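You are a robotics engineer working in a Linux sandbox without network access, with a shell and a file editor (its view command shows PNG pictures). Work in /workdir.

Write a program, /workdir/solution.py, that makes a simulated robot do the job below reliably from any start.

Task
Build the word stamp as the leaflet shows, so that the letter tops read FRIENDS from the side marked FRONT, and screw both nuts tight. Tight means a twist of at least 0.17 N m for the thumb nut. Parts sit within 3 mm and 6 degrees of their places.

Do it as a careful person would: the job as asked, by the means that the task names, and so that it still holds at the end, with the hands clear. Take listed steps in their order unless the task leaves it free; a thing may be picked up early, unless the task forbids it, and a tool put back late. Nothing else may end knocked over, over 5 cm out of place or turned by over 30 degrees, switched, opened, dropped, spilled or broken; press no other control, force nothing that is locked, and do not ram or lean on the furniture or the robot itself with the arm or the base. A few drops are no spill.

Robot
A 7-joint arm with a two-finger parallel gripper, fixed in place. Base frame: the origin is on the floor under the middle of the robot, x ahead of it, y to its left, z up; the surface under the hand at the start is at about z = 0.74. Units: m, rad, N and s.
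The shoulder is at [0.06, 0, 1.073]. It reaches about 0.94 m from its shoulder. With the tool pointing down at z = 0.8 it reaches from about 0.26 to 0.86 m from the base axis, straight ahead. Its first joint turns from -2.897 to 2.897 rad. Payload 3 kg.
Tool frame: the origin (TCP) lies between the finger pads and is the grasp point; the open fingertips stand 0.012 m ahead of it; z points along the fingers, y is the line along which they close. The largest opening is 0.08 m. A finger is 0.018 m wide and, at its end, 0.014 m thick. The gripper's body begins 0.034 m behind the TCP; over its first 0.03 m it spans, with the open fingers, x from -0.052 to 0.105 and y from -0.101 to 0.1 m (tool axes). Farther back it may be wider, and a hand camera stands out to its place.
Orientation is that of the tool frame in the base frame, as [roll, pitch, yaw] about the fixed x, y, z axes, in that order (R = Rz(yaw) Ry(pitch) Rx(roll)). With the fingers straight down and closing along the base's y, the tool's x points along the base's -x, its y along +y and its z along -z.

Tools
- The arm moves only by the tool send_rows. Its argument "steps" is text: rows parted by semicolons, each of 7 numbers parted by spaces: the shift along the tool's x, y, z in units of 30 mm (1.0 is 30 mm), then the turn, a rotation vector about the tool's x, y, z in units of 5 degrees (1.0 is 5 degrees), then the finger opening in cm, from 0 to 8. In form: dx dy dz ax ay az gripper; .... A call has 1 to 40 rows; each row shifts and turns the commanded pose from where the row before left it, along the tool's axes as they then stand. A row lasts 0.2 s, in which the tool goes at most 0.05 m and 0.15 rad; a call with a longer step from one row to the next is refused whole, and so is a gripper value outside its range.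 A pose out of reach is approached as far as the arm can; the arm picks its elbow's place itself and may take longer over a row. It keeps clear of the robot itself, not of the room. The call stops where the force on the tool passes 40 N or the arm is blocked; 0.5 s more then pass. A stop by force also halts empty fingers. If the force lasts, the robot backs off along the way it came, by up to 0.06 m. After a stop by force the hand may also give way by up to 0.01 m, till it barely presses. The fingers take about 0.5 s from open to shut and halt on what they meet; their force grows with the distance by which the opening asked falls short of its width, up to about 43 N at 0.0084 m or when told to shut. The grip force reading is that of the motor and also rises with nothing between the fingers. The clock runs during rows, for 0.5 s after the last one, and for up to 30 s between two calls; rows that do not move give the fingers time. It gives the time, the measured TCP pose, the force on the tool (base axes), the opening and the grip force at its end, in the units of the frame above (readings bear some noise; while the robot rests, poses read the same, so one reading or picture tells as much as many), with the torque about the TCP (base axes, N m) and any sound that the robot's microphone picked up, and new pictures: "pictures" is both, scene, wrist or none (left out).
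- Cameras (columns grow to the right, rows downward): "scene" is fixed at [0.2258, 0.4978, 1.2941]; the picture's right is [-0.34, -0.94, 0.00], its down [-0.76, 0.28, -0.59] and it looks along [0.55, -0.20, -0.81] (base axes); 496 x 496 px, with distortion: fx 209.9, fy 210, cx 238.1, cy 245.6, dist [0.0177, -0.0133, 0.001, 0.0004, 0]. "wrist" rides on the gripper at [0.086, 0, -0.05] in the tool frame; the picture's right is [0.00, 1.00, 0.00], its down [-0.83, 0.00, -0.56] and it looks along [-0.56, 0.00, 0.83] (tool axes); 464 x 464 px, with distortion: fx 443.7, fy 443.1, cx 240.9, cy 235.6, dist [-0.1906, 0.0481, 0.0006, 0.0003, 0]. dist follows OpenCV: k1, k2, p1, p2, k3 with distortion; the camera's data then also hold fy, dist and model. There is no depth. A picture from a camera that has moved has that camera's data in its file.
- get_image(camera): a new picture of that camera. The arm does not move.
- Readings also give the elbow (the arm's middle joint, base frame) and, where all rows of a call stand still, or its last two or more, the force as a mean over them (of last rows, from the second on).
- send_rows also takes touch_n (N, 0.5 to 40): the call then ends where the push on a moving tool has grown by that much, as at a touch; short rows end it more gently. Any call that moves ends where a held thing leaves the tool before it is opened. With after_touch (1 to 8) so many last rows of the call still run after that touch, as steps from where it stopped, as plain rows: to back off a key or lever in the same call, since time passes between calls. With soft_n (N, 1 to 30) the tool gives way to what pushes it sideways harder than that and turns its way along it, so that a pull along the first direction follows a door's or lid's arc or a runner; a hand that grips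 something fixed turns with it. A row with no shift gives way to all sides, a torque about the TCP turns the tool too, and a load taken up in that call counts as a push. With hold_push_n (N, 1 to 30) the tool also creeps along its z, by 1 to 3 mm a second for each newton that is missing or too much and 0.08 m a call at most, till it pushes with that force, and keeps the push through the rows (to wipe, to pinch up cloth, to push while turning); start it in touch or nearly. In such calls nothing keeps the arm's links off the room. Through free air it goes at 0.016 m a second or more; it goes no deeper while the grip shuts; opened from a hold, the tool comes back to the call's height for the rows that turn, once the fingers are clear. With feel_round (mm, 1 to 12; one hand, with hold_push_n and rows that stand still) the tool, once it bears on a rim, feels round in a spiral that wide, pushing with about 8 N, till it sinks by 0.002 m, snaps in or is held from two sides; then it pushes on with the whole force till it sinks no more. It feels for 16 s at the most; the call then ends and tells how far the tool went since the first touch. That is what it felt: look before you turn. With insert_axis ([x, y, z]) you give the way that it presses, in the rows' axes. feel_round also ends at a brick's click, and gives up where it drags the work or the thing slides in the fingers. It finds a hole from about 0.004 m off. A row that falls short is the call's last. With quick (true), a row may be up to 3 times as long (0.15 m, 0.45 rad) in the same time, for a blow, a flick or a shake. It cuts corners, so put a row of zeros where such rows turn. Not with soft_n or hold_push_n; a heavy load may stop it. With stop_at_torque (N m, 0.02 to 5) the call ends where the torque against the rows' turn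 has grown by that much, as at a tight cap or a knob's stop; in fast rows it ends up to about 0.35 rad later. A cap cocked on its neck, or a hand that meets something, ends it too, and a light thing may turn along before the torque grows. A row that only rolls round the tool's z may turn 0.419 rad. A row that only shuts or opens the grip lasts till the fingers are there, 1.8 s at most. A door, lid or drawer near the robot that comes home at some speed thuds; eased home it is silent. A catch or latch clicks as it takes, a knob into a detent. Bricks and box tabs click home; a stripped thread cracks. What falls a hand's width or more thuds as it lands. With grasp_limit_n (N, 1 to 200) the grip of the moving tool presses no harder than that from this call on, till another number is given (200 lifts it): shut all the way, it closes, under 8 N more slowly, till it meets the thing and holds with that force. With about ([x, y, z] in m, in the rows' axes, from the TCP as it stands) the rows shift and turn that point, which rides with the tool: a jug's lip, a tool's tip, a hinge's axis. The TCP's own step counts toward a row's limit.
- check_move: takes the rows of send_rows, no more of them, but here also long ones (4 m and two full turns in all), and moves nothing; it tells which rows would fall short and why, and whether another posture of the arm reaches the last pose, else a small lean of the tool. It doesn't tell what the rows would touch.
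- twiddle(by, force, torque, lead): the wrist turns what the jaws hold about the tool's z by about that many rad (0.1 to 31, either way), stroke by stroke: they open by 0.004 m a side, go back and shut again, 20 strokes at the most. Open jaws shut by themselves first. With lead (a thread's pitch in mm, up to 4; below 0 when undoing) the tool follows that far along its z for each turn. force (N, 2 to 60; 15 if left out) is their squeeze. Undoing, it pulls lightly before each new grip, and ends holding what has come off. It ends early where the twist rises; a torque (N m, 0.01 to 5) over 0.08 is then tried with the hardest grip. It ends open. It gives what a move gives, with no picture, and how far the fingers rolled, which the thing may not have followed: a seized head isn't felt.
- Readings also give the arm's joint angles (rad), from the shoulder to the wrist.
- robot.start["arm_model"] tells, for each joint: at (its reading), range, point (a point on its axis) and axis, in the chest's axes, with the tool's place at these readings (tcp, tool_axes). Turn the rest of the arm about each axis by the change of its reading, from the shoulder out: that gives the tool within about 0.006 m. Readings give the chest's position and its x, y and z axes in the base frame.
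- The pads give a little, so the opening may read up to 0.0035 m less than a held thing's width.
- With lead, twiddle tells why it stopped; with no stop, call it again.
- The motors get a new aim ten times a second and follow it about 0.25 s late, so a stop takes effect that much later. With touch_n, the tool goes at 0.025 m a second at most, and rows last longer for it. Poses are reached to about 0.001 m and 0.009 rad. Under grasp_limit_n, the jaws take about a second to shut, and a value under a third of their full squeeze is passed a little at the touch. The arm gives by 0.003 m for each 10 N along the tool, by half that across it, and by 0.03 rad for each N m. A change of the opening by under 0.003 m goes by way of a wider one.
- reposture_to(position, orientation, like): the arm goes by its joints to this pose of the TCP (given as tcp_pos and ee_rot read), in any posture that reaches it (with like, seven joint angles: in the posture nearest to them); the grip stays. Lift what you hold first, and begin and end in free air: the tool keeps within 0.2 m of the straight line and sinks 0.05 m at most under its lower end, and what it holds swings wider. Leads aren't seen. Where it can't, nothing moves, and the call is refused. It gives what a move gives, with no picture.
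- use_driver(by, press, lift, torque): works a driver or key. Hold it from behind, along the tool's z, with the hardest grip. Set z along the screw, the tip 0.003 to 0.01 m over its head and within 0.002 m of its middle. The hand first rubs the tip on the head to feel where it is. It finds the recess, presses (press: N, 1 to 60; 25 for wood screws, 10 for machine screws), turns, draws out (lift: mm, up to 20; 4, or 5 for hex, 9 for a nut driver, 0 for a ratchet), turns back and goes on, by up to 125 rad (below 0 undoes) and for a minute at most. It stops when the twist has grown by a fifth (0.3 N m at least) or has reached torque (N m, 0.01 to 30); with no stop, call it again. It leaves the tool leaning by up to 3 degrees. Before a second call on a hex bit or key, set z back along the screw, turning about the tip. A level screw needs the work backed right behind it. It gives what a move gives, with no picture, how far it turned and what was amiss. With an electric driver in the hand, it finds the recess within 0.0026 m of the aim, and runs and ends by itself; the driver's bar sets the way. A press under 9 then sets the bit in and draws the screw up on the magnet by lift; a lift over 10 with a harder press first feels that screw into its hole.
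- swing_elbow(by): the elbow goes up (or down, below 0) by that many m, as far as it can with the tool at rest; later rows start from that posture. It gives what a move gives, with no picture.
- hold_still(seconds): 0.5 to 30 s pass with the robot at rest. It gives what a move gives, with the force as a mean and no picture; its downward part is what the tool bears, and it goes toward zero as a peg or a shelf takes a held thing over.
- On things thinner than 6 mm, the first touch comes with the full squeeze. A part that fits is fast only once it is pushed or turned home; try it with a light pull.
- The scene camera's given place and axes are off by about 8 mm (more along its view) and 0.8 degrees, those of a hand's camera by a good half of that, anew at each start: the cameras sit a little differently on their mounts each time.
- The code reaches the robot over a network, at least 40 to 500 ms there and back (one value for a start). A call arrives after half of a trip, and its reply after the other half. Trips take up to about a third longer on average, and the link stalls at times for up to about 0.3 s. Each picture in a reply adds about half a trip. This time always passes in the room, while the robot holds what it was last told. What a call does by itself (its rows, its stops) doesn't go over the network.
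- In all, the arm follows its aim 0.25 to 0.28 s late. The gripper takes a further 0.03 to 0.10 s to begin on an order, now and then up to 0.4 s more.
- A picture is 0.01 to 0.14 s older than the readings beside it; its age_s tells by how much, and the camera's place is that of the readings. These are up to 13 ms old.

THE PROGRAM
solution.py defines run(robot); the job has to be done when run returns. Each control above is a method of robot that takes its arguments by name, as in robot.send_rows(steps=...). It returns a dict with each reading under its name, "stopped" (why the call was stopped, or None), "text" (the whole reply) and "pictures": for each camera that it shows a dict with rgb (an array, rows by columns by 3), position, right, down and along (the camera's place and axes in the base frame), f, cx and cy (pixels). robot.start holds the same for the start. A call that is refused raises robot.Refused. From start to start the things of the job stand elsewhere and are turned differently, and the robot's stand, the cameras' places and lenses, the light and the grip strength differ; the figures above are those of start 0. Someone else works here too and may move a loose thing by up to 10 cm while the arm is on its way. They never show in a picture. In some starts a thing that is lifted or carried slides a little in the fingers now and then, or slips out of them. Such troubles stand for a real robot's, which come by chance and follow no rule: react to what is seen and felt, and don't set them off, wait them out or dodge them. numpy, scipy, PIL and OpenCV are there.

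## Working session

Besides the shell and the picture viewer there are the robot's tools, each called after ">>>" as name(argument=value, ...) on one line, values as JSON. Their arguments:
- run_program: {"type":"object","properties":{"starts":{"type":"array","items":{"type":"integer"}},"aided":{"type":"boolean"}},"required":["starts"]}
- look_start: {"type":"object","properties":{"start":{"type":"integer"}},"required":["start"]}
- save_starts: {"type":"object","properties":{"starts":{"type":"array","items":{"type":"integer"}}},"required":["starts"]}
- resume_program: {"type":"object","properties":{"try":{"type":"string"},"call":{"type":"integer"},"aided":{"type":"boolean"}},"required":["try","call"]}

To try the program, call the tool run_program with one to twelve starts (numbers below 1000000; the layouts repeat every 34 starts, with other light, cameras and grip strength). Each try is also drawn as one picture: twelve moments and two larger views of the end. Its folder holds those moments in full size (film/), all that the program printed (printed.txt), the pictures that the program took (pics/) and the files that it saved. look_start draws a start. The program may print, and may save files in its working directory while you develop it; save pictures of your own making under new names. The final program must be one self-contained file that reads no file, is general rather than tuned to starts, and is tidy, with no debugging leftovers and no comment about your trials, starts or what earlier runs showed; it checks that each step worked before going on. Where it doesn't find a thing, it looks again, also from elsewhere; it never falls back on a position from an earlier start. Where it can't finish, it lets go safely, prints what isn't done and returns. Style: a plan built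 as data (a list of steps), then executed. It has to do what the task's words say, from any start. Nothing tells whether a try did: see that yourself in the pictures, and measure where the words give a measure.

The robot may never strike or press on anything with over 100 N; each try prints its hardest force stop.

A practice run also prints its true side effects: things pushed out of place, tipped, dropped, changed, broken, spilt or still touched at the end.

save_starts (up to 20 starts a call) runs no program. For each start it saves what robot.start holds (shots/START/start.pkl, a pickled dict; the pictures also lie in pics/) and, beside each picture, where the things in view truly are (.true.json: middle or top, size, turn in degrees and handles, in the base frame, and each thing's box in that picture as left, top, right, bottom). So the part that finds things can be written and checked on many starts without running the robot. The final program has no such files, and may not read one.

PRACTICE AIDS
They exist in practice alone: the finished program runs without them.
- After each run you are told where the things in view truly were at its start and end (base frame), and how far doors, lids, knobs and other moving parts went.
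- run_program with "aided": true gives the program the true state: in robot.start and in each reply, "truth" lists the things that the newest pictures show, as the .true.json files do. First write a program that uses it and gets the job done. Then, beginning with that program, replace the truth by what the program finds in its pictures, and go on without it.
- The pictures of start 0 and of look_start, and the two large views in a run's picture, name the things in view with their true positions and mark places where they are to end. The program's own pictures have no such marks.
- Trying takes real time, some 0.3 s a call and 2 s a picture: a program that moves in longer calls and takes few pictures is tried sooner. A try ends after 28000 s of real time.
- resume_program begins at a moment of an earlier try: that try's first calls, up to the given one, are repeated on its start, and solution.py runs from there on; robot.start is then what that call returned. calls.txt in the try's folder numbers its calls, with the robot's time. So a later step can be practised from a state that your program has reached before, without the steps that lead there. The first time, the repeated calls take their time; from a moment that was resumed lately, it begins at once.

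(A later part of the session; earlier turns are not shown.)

View /workdir/dev/a.png

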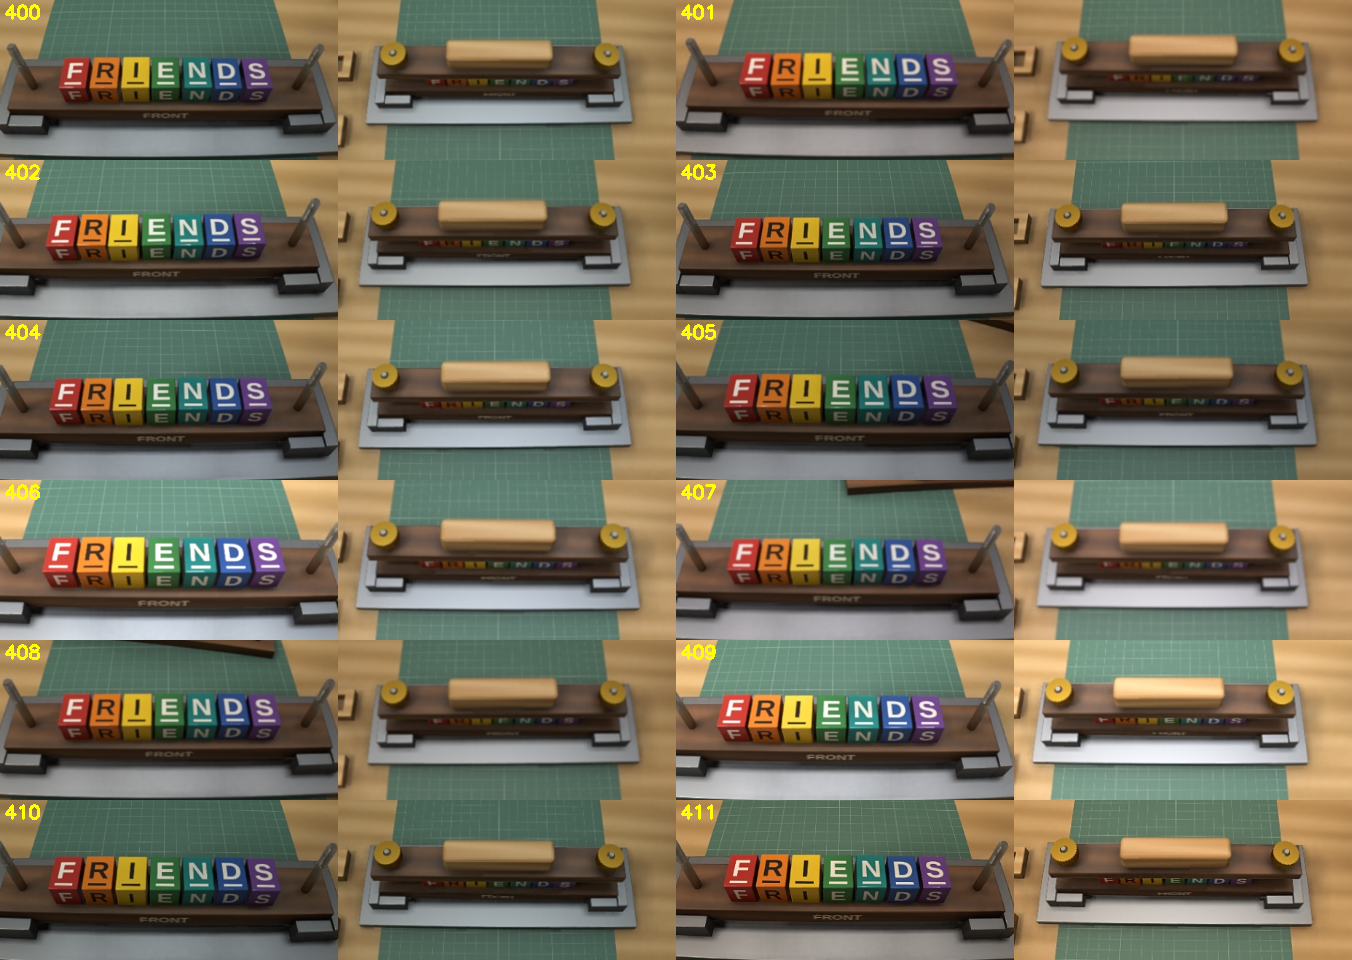

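>>> run_program(starts=[412,413,414,415,416,417,418,419,420,421,422], aided=false)

```text
start 412: the program ran to its end; ended at 1977 s after 1027 calls; force stops 0; side effects: none; picture: runs/021_start412/film.png
truly, at the start (base frame, m): red letter peg middle [0.44, -0.287, 0.758], turned 26.0 degrees; orange letter peg middle [0.526, -0.232, 0.767], turned -176.0 degrees; yellow letter peg middle [0.631, 0.207, 0.758], turned -6.0 degrees; green letter peg middle [0.427, 0.001, 0.758], turned 170.0 degrees; teal letter peg middle [0.757, -0.129, 0.767], turned 4.0 degrees; blue letter peg middle [0.478, -0.124, 0.758], turned 39.0 degrees; purple letter peg middle [0.678, -0.05, 0.767], turned -32.0 degrees; handle bar middle [0.732, -0.415, 0.765], turned -86.0 degrees; thumb nut middle [0.583, -0.43, 0.756], turned 90.0 degrees; thumb nut middle [0.583, -0.5, 0.756], turned 90.0 degrees; letter frame middle [0.623, -0.23, 0.794], turned -90.0 degrees
truly, at the end (base frame, m): red letter peg middle [0.623, -0.171, 0.778], turned -90.0 degrees; orange letter peg middle [0.623, -0.19, 0.778], turned -90.0 degrees; yellow letter peg middle [0.622, -0.21, 0.778], turned -90.0 degrees; green letter peg middle [0.623, -0.23, 0.778], turned -90.0 degrees; teal letter peg middle [0.622, -0.249, 0.778], turned -90.0 degrees; blue letter peg middle [0.623, -0.269, 0.778], turned -89.0 degrees; purple letter peg middle [0.622, -0.288, 0.778], turned -90.0 degrees; handle bar middle [0.623, -0.23, 0.813], turned 90.0 degrees; thumb nut middle [0.623, -0.138, 0.814], turned 143.0 degrees; thumb nut middle [0.622, -0.322, 0.814], turned -39.0 degrees; letter frame middle [0.622, -0.23, 0.794], turned -90.0 degrees; word stamp board middle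 [0.657, -0.23, 0.757], turned -90.0 degrees; pink letter peg middle [0.572, 0.043, 0.767], turned -90.0 degrees; grey letter peg middle [0.642, 0.043, 0.767], turned -90.0 degrees; black letter peg middle [0.712, 0.043, 0.767], turned -90.0 degrees; word stamp leaflet middle [0.915, -0.254, 0.873], turned -94.0 degrees
set peg R in its socket: the peg R slipped out of the fingers
set peg R in its socket: the peg R is not where it was seen
set peg R in its socket: the peg R slipped out of the fingers
put the left nut on its stud: the left nut slipped out of the fingers
put the left nut on its stud: the left nut slipped out of the fingers
put the right nut on its stud: the right nut slipped out of the fingers
The stamp reads FRIENDS and both nuts are tight.

start 413: the program ran to its end; ended at 1657 s after 845 calls; force stops 0; side effects: none; picture: runs/021_start413/film.png
truly, at the start (base frame, m): red letter peg middle [0.589, 0.269, 0.767], turned 133.0 degrees; orange letter peg middle [0.361, 0.46, 0.767], turned 52.0 degrees; yellow letter peg middle [0.571, 0.501, 0.767], turned -180.0 degrees; green letter peg middle [0.629, 0.504, 0.767], turned -167.0 degrees; teal letter peg middle [0.369, 0.388, 0.749], turned -142.0 degrees; blue letter peg middle [0.812, 0.288, 0.767], turned -122.0 degrees; purple letter peg middle [0.357, 0.537, 0.758], turned -174.0 degrees; handle bar middle [0.909, 0.193, 0.765], turned 145.0 degrees; thumb nut middle [0.787, 0.108, 0.756], turned 135.0 degrees; thumb nut middle [0.837, 0.059, 0.756], turned 135.0 degrees; pink letter peg middle [0.445, 0.436, 0.767], turned -45.0 degrees; letter frame middle [0.674, 0.278, 0.794], turned -45.0 degrees; grey letter peg middle [0.495, 0.485, 0.767], turned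 -45.0 degrees; word stamp board middle [0.699, 0.303, 0.757], turned -45.0 degrees; black letter peg middle [0.544, 0.535, 0.767], turned -45.0 degrees
truly, at the end (base frame, m): red letter peg middle [0.633, 0.319, 0.778], turned -45.0 degrees; orange letter peg middle [0.647, 0.305, 0.778], turned -46.0 degrees; yellow letter peg middle [0.66, 0.291, 0.778], turned -45.0 degrees; green letter peg middle [0.674, 0.278, 0.778], turned -45.0 degrees; teal letter peg middle [0.688, 0.264, 0.778], turned -45.0 degrees; blue letter peg middle [0.702, 0.25, 0.778], turned -45.0 degrees; purple letter peg middle [0.715, 0.236, 0.778], turned -45.0 degrees; handle bar middle [0.675, 0.278, 0.813], turned 135.0 degrees; thumb nut middle [0.609, 0.343, 0.814], turned 31.0 degrees; thumb nut middle [0.739, 0.212, 0.814], turned 127.0 degrees; letter frame middle [0.674, 0.278, 0.794], turned -45.0 degrees; word stamp board middle [0.699, 0.303, 0.757], turned -45.0 degrees; pink letter peg middle [0.446, 0.435, 0.767], turned -45.0 degrees; grey letter peg middle [0.495, 0.485, 0.767], turned -45.0 degrees; black letter peg middle [0.545, 0.534, 0.767], turned -45.0 degrees; word stamp leaflet middle [0.852, 0.525, 0.873], turned -43.0 degrees
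set peg E in its socket: the peg E slipped out of the fingers
The stamp reads FRIENDS and both nuts are tight.

start 414: the program ran to its end; ended at 1521 s after 688 calls; force stops 0; side effects: none; picture: runs/021_start414/film.png
truly, at the start (base frame, m): red letter peg middle [0.648, 0.482, 0.767], turned -165.0 degrees; orange letter peg middle [0.314, 0.505, 0.767], turned 125.0 degrees; yellow letter peg middle [0.46, 0.417, 0.767], turned -102.0 degrees; green letter peg middle [0.57, 0.462, 0.767], turned 56.0 degrees; teal letter peg middle [0.568, 0.551, 0.767], turned -90.0 degrees; blue letter peg middle [0.549, 0.603, 0.767], turned -94.0 degrees; purple letter peg middle [0.344, 0.746, 0.758], turned 134.0 degrees; handle bar middle [0.839, 0.252, 0.765], turned 166.0 degrees; thumb nut middle [0.685, 0.227, 0.756], turned 131.0 degrees; thumb nut middle [0.738, 0.197, 0.756], turned -123.0 degrees; pink letter peg middle [0.339, 0.542, 0.767], turned -45.0 degrees; grey letter peg middle [0.389, 0.591, 0.767], turned -45.0 degrees; black letter peg middle [0.438, 0.641, 0.767], turned -45.0 degrees; letter frame middle [0.568, 0.384, 0.794], turned -45.0 degrees; word stamp board middle [0.593, 0.409, 0.757], turned -45.0 degrees
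truly, at the end (base frame, m): red letter peg middle [0.527, 0.425, 0.778], turned -45.0 degrees; orange letter peg middle [0.54, 0.411, 0.778], turned -45.0 degrees; yellow letter peg middle [0.554, 0.398, 0.778], turned -45.0 degrees; green letter peg middle [0.568, 0.384, 0.778], turned -45.0 degrees; teal letter peg middle [0.581, 0.37, 0.778], turned -45.0 degrees; blue letter peg middle [0.595, 0.356, 0.778], turned -45.0 degrees; purple letter peg middle [0.609, 0.342, 0.778], turned -44.0 degrees; handle bar middle [0.568, 0.384, 0.813], turned -45.0 degrees; thumb nut middle [0.503, 0.449, 0.814], turned -86.0 degrees; thumb nut middle [0.632, 0.318, 0.814], turned -122.0 degrees; letter frame middle [0.568, 0.384, 0.794], turned -45.0 degrees; word stamp board middle [0.592, 0.408, 0.757], turned -45.0 degrees; pink letter peg middle [0.339, 0.541, 0.767], turned -45.0 degrees; grey letter peg middle [0.389, 0.591, 0.767], turned -45.0 degrees; word stamp leaflet middle [0.77, 0.587, 0.873], turned -44.0 degrees; black letter peg middle [0.438, 0.64, 0.767], turned -45.0 degrees
The stamp reads FRIENDS and both nuts are tight.

start 415: the program ran to its end; ended at 1516 s after 783 calls; force stops 0; side effects: none; picture: runs/021_start415/film.png
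truly, at the start (base frame, m): red letter peg middle [0.691, -0.019, 0.767], turned 107.0 degrees; orange letter peg middle [0.704, -0.201, 0.767], turned 175.0 degrees; yellow letter peg middle [0.373, 0.067, 0.758], turned 99.0 degrees; green letter peg middle [0.763, 0.167, 0.767], turned -58.0 degrees; teal letter peg middle [0.463, -0.018, 0.758], turned -131.0 degrees; blue letter peg middle [0.455, -0.082, 0.758], turned 117.0 degrees; purple letter peg middle [0.76, 0.229, 0.758], turned 27.0 degrees; handle bar middle [0.744, -0.391, 0.765], turned 81.0 degrees; thumb nut middle [0.583, -0.38, 0.756], turned 90.0 degrees; thumb nut middle [0.567, -0.433, 0.756], turned 56.0 degrees; letter frame middle [0.623, -0.18, 0.794], turned -90.0 degrees
truly, at the end (base frame, m): red letter peg middle [0.622, -0.122, 0.778], turned -90.0 degrees; orange letter peg middle [0.622, -0.141, 0.778], turned -91.0 degrees; yellow letter peg middle [0.622, -0.16, 0.778], turned -91.0 degrees; green letter peg middle [0.622, -0.18, 0.778], turned -90.0 degrees; teal letter peg middle [0.622, -0.2, 0.778], turned -90.0 degrees; blue letter peg middle [0.622, -0.219, 0.778], turned -90.0 degrees; purple letter peg middle [0.622, -0.238, 0.778], turned -90.0 degrees; handle bar middle [0.623, -0.179, 0.813], turned -90.0 degrees; thumb nut middle [0.623, -0.088, 0.814], turned 0.0 degrees; thumb nut middle [0.621, -0.272, 0.814], turned 82.0 degrees; letter frame middle [0.622, -0.18, 0.794], turned -90.0 degrees; word stamp board middle [0.657, -0.18, 0.757], turned -90.0 degrees; pink letter peg middle [0.572, 0.093, 0.767], turned -90.0 degrees; grey letter peg middle [0.642, 0.093, 0.767], turned -90.0 degrees; black letter peg middle [0.712, 0.093, 0.767], turned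 -90.0 degrees; word stamp leaflet middle [0.919, -0.193, 0.873], turned -91.0 degrees
set peg I in its socket: the peg I slipped out of the fingers
set peg I in its socket: the peg I slipped out of the fingers
set peg I in its socket: the peg I slipped out of the fingers
The stamp reads FRIENDS and both nuts are tight.

start 416: the program ran to its end; ended at 1347 s after 691 calls; force stops 0; side effects: none; picture: runs/021_start416/film.png
truly, at the start (base frame, m): red letter peg middle [0.716, -0.098, 0.767], turned 82.0 degrees; orange letter peg middle [0.677, -0.019, 0.767], turned 178.0 degrees; yellow letter peg middle [0.669, 0.204, 0.758], turned -31.0 degrees; green letter peg middle [0.648, 0.228, 0.758], turned 6.0 degrees; teal letter peg middle [0.742, -0.151, 0.767], turned 15.0 degrees; blue letter peg middle [0.629, 0.126, 0.767], turned 93.0 degrees; purple letter peg middle [0.557, 0.212, 0.749], turned 111.0 degrees; handle bar middle [0.736, -0.347, 0.765], turned -107.0 degrees; thumb nut middle [0.583, -0.43, 0.756], turned 90.0 degrees; pink letter peg middle [0.573, 0.043, 0.767], turned -90.0 degrees; grey letter peg middle [0.643, 0.043, 0.767], turned -90.0 degrees; black letter peg middle [0.713, 0.043, 0.767], turned -90.0 degrees; letter frame middle [0.623, -0.23, 0.794], turned -90.0 degrees
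truly, at the end (base frame, m): red letter peg middle [0.623, -0.171, 0.778], turned -90.0 degrees; orange letter peg middle [0.623, -0.19, 0.778], turned -90.0 degrees; yellow letter peg middle [0.623, -0.21, 0.778], turned -90.0 degrees; green letter peg middle [0.623, -0.229, 0.778], turned -90.0 degrees; teal letter peg middle [0.623, -0.249, 0.778], turned -90.0 degrees; blue letter peg middle [0.623, -0.268, 0.778], turned -90.0 degrees; purple letter peg middle [0.623, -0.288, 0.778], turned -90.0 degrees; handle bar middle [0.623, -0.229, 0.813], turned 89.0 degrees; thumb nut middle [0.624, -0.137, 0.815], turned -156.0 degrees; thumb nut middle [0.623, -0.321, 0.814], turned 71.0 degrees; letter frame middle [0.623, -0.229, 0.794], turned -90.0 degrees; word stamp board middle [0.658, -0.23, 0.757], turned -90.0 degrees; pink letter peg middle [0.573, 0.043, 0.767], turned -90.0 degrees; grey letter peg middle [0.643, 0.043, 0.767], turned -90.0 degrees; black letter peg middle [0.713, 0.043, 0.767], turned -90.0 degrees; word stamp leaflet middle [0.931, -0.217, 0.873], turned -90.0 degrees
The stamp reads FRIENDS and both nuts are tight.

start 417: the program ran to its end; ended at 1430 s after 717 calls; force stops 0; side effects: none; picture: runs/021_start417/film.png
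truly, at the start (base frame, m): red letter peg middle [0.475, 0.264, 0.758], turned 124.0 degrees; orange letter peg middle [0.501, 0.534, 0.767], turned 13.0 degrees; yellow letter peg middle [0.536, 0.506, 0.767], turned -20.0 degrees; green letter peg middle [0.439, 0.738, 0.767], turned -119.0 degrees; teal letter peg middle [0.287, 0.71, 0.758], turned 109.0 degrees; blue letter peg middle [0.688, 0.438, 0.767], turned -73.0 degrees; purple letter peg middle [0.21, 0.692, 0.758], turned -101.0 degrees; handle bar middle [0.742, 0.069, 0.765], turned 138.0 degrees; thumb nut middle [0.687, 0.194, 0.756], turned 49.0 degrees; thumb nut middle [0.73, 0.165, 0.756], turned 135.0 degrees; pink letter peg middle [0.339, 0.542, 0.767], turned -45.0 degrees; grey letter peg middle [0.389, 0.591, 0.767], turned -45.0 degrees; letter frame middle [0.568, 0.384, 0.794], turned -45.0 degrees; word stamp board middle [0.593, 0.409, 0.757], turned -45.0 degrees; black letter peg middle [0.438, 0.641, 0.767], turned -45.0 degrees
truly, at the end (base frame, m): red letter peg middle [0.526, 0.426, 0.778], turned -45.0 degrees; orange letter peg middle [0.54, 0.412, 0.778], turned -45.0 degrees; yellow letter peg middle [0.554, 0.398, 0.778], turned -44.0 degrees; green letter peg middle [0.567, 0.384, 0.778], turned -45.0 degrees; teal letter peg middle [0.581, 0.37, 0.778], turned -45.0 degrees; blue letter peg middle [0.595, 0.357, 0.778], turned -45.0 degrees; purple letter peg middle [0.609, 0.343, 0.778], turned -45.0 degrees; handle bar middle [0.568, 0.384, 0.813], turned 135.0 degrees; thumb nut middle [0.632, 0.319, 0.814], turned -137.0 degrees; thumb nut middle [0.503, 0.45, 0.814], turned -89.0 degrees; letter frame middle [0.567, 0.384, 0.794], turned -45.0 degrees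; word stamp board middle [0.592, 0.409, 0.757], turned -45.0 degrees; pink letter peg middle [0.339, 0.542, 0.767], turned -45.0 degrees; grey letter peg middle [0.389, 0.591, 0.767], turned -45.0 degrees; word stamp leaflet middle [0.762, 0.578, 0.873], turned -45.0 degrees; black letter peg middle [0.438, 0.641, 0.767], turned -45.0 degrees
The stamp reads FRIENDS and both nuts are tight.

start 418: the program ran to its end; ended at 1683 s after 849 calls; force stops 0; side effects: none; picture: runs/021_start418/film.png
truly, at the start (base frame, m): red letter peg middle [0.469, 0.205, 0.758], turned 50.0 degrees; orange letter peg middle [0.645, 0.529, 0.767], turned -109.0 degrees; yellow letter peg middle [0.503, 0.323, 0.749], turned -19.0 degrees; green letter peg middle [0.398, 0.648, 0.758], turned -47.0 degrees; teal letter peg middle [0.716, 0.463, 0.767], turned -138.0 degrees; blue letter peg middle [0.675, 0.558, 0.767], turned -64.0 degrees; purple letter peg middle [0.566, 0.257, 0.758], turned 31.0 degrees; handle bar middle [0.827, 0.304, 0.765], turned 129.0 degrees; pink letter peg middle [0.481, 0.471, 0.767], turned -45.0 degrees; grey letter peg middle [0.53, 0.52, 0.767], turned -45.0 degrees; black letter peg middle [0.58, 0.57, 0.767], turned -45.0 degrees
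truly, at the end (base frame, m): red letter peg middle [0.669, 0.354, 0.778], turned -45.0 degrees; orange letter peg middle [0.682, 0.341, 0.778], turned -45.0 degrees; yellow letter peg middle [0.696, 0.327, 0.778], turned -45.0 degrees; green letter peg middle [0.709, 0.313, 0.778], turned -45.0 degrees; teal letter peg middle [0.723, 0.3, 0.778], turned -45.0 degrees; blue letter peg middle [0.737, 0.286, 0.778], turned -45.0 degrees; purple letter peg middle [0.751, 0.272, 0.778], turned -45.0 degrees; handle bar middle [0.71, 0.313, 0.813], turned -45.0 degrees; thumb nut middle [0.645, 0.379, 0.814], turned -142.0 degrees; thumb nut middle [0.774, 0.248, 0.814], turned 23.0 degrees; letter frame middle [0.71, 0.313, 0.794], turned -45.0 degrees; word stamp board middle [0.734, 0.338, 0.757], turned -45.0 degrees; word stamp leaflet middle [0.919, 0.511, 0.873], turned -42.0 degrees
The stamp reads FRIENDS and both nuts are tight.

start 419: the program ran to its end; ended at 1277 s after 683 calls; force stops 0; side effects: none; picture: runs/021_start419/film.png
truly, at the start (base frame, m): red letter peg middle [0.687, 0.377, 0.767], turned 82.0 degrees; orange letter peg middle [0.68, 0.173, 0.767], turned -176.0 degrees; yellow letter peg middle [0.526, 0.23, 0.758], turned -118.0 degrees; green letter peg middle [0.389, 0.335, 0.751], turned 117.0 degrees; teal letter peg middle [0.717, 0.42, 0.767], turned -76.0 degrees; blue letter peg middle [0.756, 0.361, 0.767], turned -21.0 degrees; purple letter peg middle [0.604, 0.262, 0.767], turned 21.0 degrees; handle bar middle [0.882, 0.023, 0.765], turned 55.0 degrees; thumb nut middle [0.787, 0.108, 0.756], turned 135.0 degrees; thumb nut middle [0.834, 0.076, 0.756], turned -154.0 degrees; pink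 letter peg middle [0.445, 0.436, 0.767], turned -45.0 degrees; grey letter peg middle [0.495, 0.485, 0.767], turned -45.0 degrees; black letter peg middle [0.544, 0.535, 0.767], turned -45.0 degrees; letter frame middle [0.674, 0.278, 0.794], turned -45.0 degrees
truly, at the end (base frame, m): red letter peg middle [0.632, 0.32, 0.778], turned -45.0 degrees; orange letter peg middle [0.646, 0.306, 0.778], turned -45.0 degrees; yellow letter peg middle [0.66, 0.292, 0.778], turned -45.0 degrees; green letter peg middle [0.674, 0.278, 0.778], turned -45.0 degrees; teal letter peg middle [0.688, 0.265, 0.778], turned -44.0 degrees; blue letter peg middle [0.701, 0.251, 0.778], turned -45.0 degrees; purple letter peg middle [0.715, 0.237, 0.778], turned -45.0 degrees; handle bar middle [0.673, 0.279, 0.813], turned 135.0 degrees; thumb nut middle [0.609, 0.344, 0.814], turned 34.0 degrees; thumb nut middle [0.738, 0.213, 0.814], turned -94.0 degrees; letter frame middle [0.674, 0.278, 0.794], turned -45.0 degrees; word stamp board middle [0.699, 0.303, 0.757], turned -45.0 degrees; pink letter peg middle [0.446, 0.436, 0.767], turned -45.0 degrees; grey letter peg middle [0.495, 0.485, 0.767], turned -45.0 degrees; word stamp leaflet middle [0.895, 0.465, 0.873], turned -45.0 degrees; black letter peg middle [0.545, 0.535, 0.767], turned -45.0 degrees
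The stamp reads FRIENDS and both nuts are tight.

start 420: the program ran to its end; ended at 1572 s after 746 calls; force stops 0; side effects: none; picture: runs/021_start420/film.png
truly, at the start (base frame, m): red letter peg middle [0.734, 0.081, 0.767], turned 173.0 degrees; orange letter peg middle [0.446, -0.095, 0.749], turned 174.0 degrees; yellow letter peg middle [0.564, 0.286, 0.767], turned 49.0 degrees; green letter peg middle [0.52, 0.079, 0.767], turned -147.0 degrees; teal letter peg middle [0.641, 0.362, 0.758], turned -132.0 degrees; blue letter peg middle [0.573, -0.116, 0.767], turned -89.0 degrees; purple letter peg middle [0.773, 0.212, 0.767], turned -16.0 degrees; handle bar middle [0.737, -0.293, 0.765], turned 82.0 degrees; pink letter peg middle [0.573, 0.193, 0.767], turned -90.0 degrees; grey letter peg middle [0.643, 0.193, 0.767], turned -90.0 degrees; letter frame middle [0.623, -0.08, 0.794], turned -90.0 degrees
truly, at the end (base frame, m): red letter peg middle [0.623, -0.021, 0.778], turned -90.0 degrees; orange letter peg middle [0.623, -0.04, 0.778], turned -90.0 degrees; yellow letter peg middle [0.623, -0.06, 0.778], turned -90.0 degrees; green letter peg middle [0.623, -0.08, 0.778], turned -90.0 degrees; teal letter peg middle [0.623, -0.099, 0.778], turned -90.0 degrees; blue letter peg middle [0.623, -0.118, 0.778], turned -90.0 degrees; purple letter peg middle [0.623, -0.138, 0.778], turned -90.0 degrees; handle bar middle [0.623, -0.08, 0.813], turned -90.0 degrees; thumb nut middle [0.623, 0.013, 0.815], turned 113.0 degrees; thumb nut middle [0.623, -0.171, 0.814], turned 10.0 degrees; letter frame middle [0.623, -0.079, 0.794], turned -90.0 degrees; word stamp board middle [0.658, -0.08, 0.757], turned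 -90.0 degrees; pink letter peg middle [0.573, 0.193, 0.767], turned -90.0 degrees; grey letter peg middle [0.643, 0.193, 0.767], turned -90.0 degrees; black letter peg middle [0.713, 0.193, 0.767], turned -90.0 degrees; word stamp leaflet middle [0.93, -0.083, 0.873], turned -91.0 degrees
set peg E in its socket: the peg E slipped out of the fingers
The stamp reads FRIENDS and both nuts are tight.

start 421: the program ran to its end; ended at 1462 s after 806 calls; force stops 0; side effects: none; picture: runs/021_start421/film.png
truly, at the start (base frame, m): red letter peg middle [0.643, 0.197, 0.767], turned -148.0 degrees; orange letter peg middle [0.209, 0.379, 0.758], turned 106.0 degrees; yellow letter peg middle [0.555, 0.191, 0.758], turned 167.0 degrees; green letter peg middle [0.394, 0.418, 0.767], turned -85.0 degrees; teal letter peg middle [0.39, 0.583, 0.767], turned 28.0 degrees; blue letter peg middle [0.361, 0.555, 0.767], turned 29.0 degrees; purple letter peg middle [0.607, 0.511, 0.767], turned -134.0 degrees; handle bar middle [0.832, 0.27, 0.765], turned 138.0 degrees; thumb nut middle [0.754, 0.129, 0.756], turned -167.0 degrees; thumb nut middle [0.801, 0.094, 0.756], turned 135.0 degrees; letter frame middle [0.639, 0.313, 0.794], turned -45.0 degrees; word stamp board middle [0.663, 0.338, 0.757], turned -45.0 degrees
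truly, at the end (base frame, m): red letter peg middle [0.597, 0.352, 0.778], turned -45.0 degrees; orange letter peg middle [0.61, 0.339, 0.778], turned -45.0 degrees; yellow letter peg middle [0.624, 0.325, 0.778], turned -45.0 degrees; green letter peg middle [0.638, 0.311, 0.778], turned -46.0 degrees; teal letter peg middle [0.652, 0.297, 0.778], turned -45.0 degrees; blue letter peg middle [0.666, 0.283, 0.778], turned -45.0 degrees; purple letter peg middle [0.679, 0.269, 0.778], turned -45.0 degrees; handle bar middle [0.638, 0.312, 0.813], turned 135.0 degrees; thumb nut middle [0.573, 0.377, 0.814], turned 119.0 degrees; thumb nut middle [0.703, 0.246, 0.814], turned 11.0 degrees; letter frame middle [0.638, 0.311, 0.794], turned -45.0 degrees; word stamp board middle [0.662, 0.336, 0.757], turned -45.0 degrees; pink letter peg middle [0.409, 0.469, 0.767], turned -45.0 degrees; grey letter peg middle [0.459, 0.519, 0.767], turned -45.0 degrees; black letter peg middle [0.508, 0.568, 0.767], turned -45.0 degrees; word stamp leaflet middle [0.856, 0.523, 0.873], turned -45.0 degrees
set peg R in its socket: the peg R slipped out of the fingers
put the right nut on its stud: the right nut slipped out of the fingers
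The stamp reads FRIENDS and both nuts are tight.

start 422: the program ran to its end; ended at 1337 s after 645 calls; force stops 0; side effects: none; picture: runs/021_start422/film.png
truly, at the start (base frame, m): red letter peg middle [0.713, -0.028, 0.767], turned 28.0 degrees; orange letter peg middle [0.596, -0.083, 0.767], turned -128.0 degrees; yellow letter peg middle [0.726, 0.129, 0.767], turned -7.0 degrees; green letter peg middle [0.713, -0.204, 0.767], turned 71.0 degrees; teal letter peg middle [0.743, -0.114, 0.767], turned -14.0 degrees; blue letter peg middle [0.762, -0.066, 0.767], turned -91.0 degrees; purple letter peg middle [0.685, -0.109, 0.767], turned 113.0 degrees; handle bar middle [0.499, -0.43, 0.763], turned -69.0 degrees; thumb nut middle [0.583, -0.43, 0.756], turned 90.0 degrees; thumb nut middle [0.583, -0.5, 0.756], turned 90.0 degrees; pink letter peg middle [0.573, 0.043, 0.767], turned -90.0 degrees; grey letter peg middle [0.643, 0.043, 0.767], turned -90.0 degrees; black letter peg middle [0.713, 0.043, 0.767], turned -90.0 degrees
truly, at the end (base frame, m): red letter peg middle [0.622, -0.172, 0.778], turned -90.0 degrees; orange letter peg middle [0.622, -0.191, 0.778], turned -90.0 degrees; yellow letter peg middle [0.622, -0.211, 0.778], turned -90.0 degrees; green letter peg middle [0.622, -0.23, 0.778], turned -90.0 degrees; teal letter peg middle [0.622, -0.25, 0.778], turned -90.0 degrees; blue letter peg middle [0.622, -0.269, 0.778], turned -90.0 degrees; purple letter peg middle [0.621, -0.289, 0.778], turned -90.0 degrees; handle bar middle [0.622, -0.231, 0.813], turned -90.0 degrees; thumb nut middle [0.622, -0.138, 0.814], turned 10.0 degrees; thumb nut middle [0.621, -0.322, 0.814], turned -141.0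 degrees; letter frame middle [0.622, -0.23, 0.794], turned -90.0 degrees; word stamp board middle [0.657, -0.23, 0.757], turned -90.0 degrees; pink letter peg middle [0.572, 0.043, 0.767], turned -90.0 degrees; word stamp leaflet middle [0.915, -0.178, 0.873], turned -89.0 degrees
The stamp reads FRIENDS and both nuts are tight.
```

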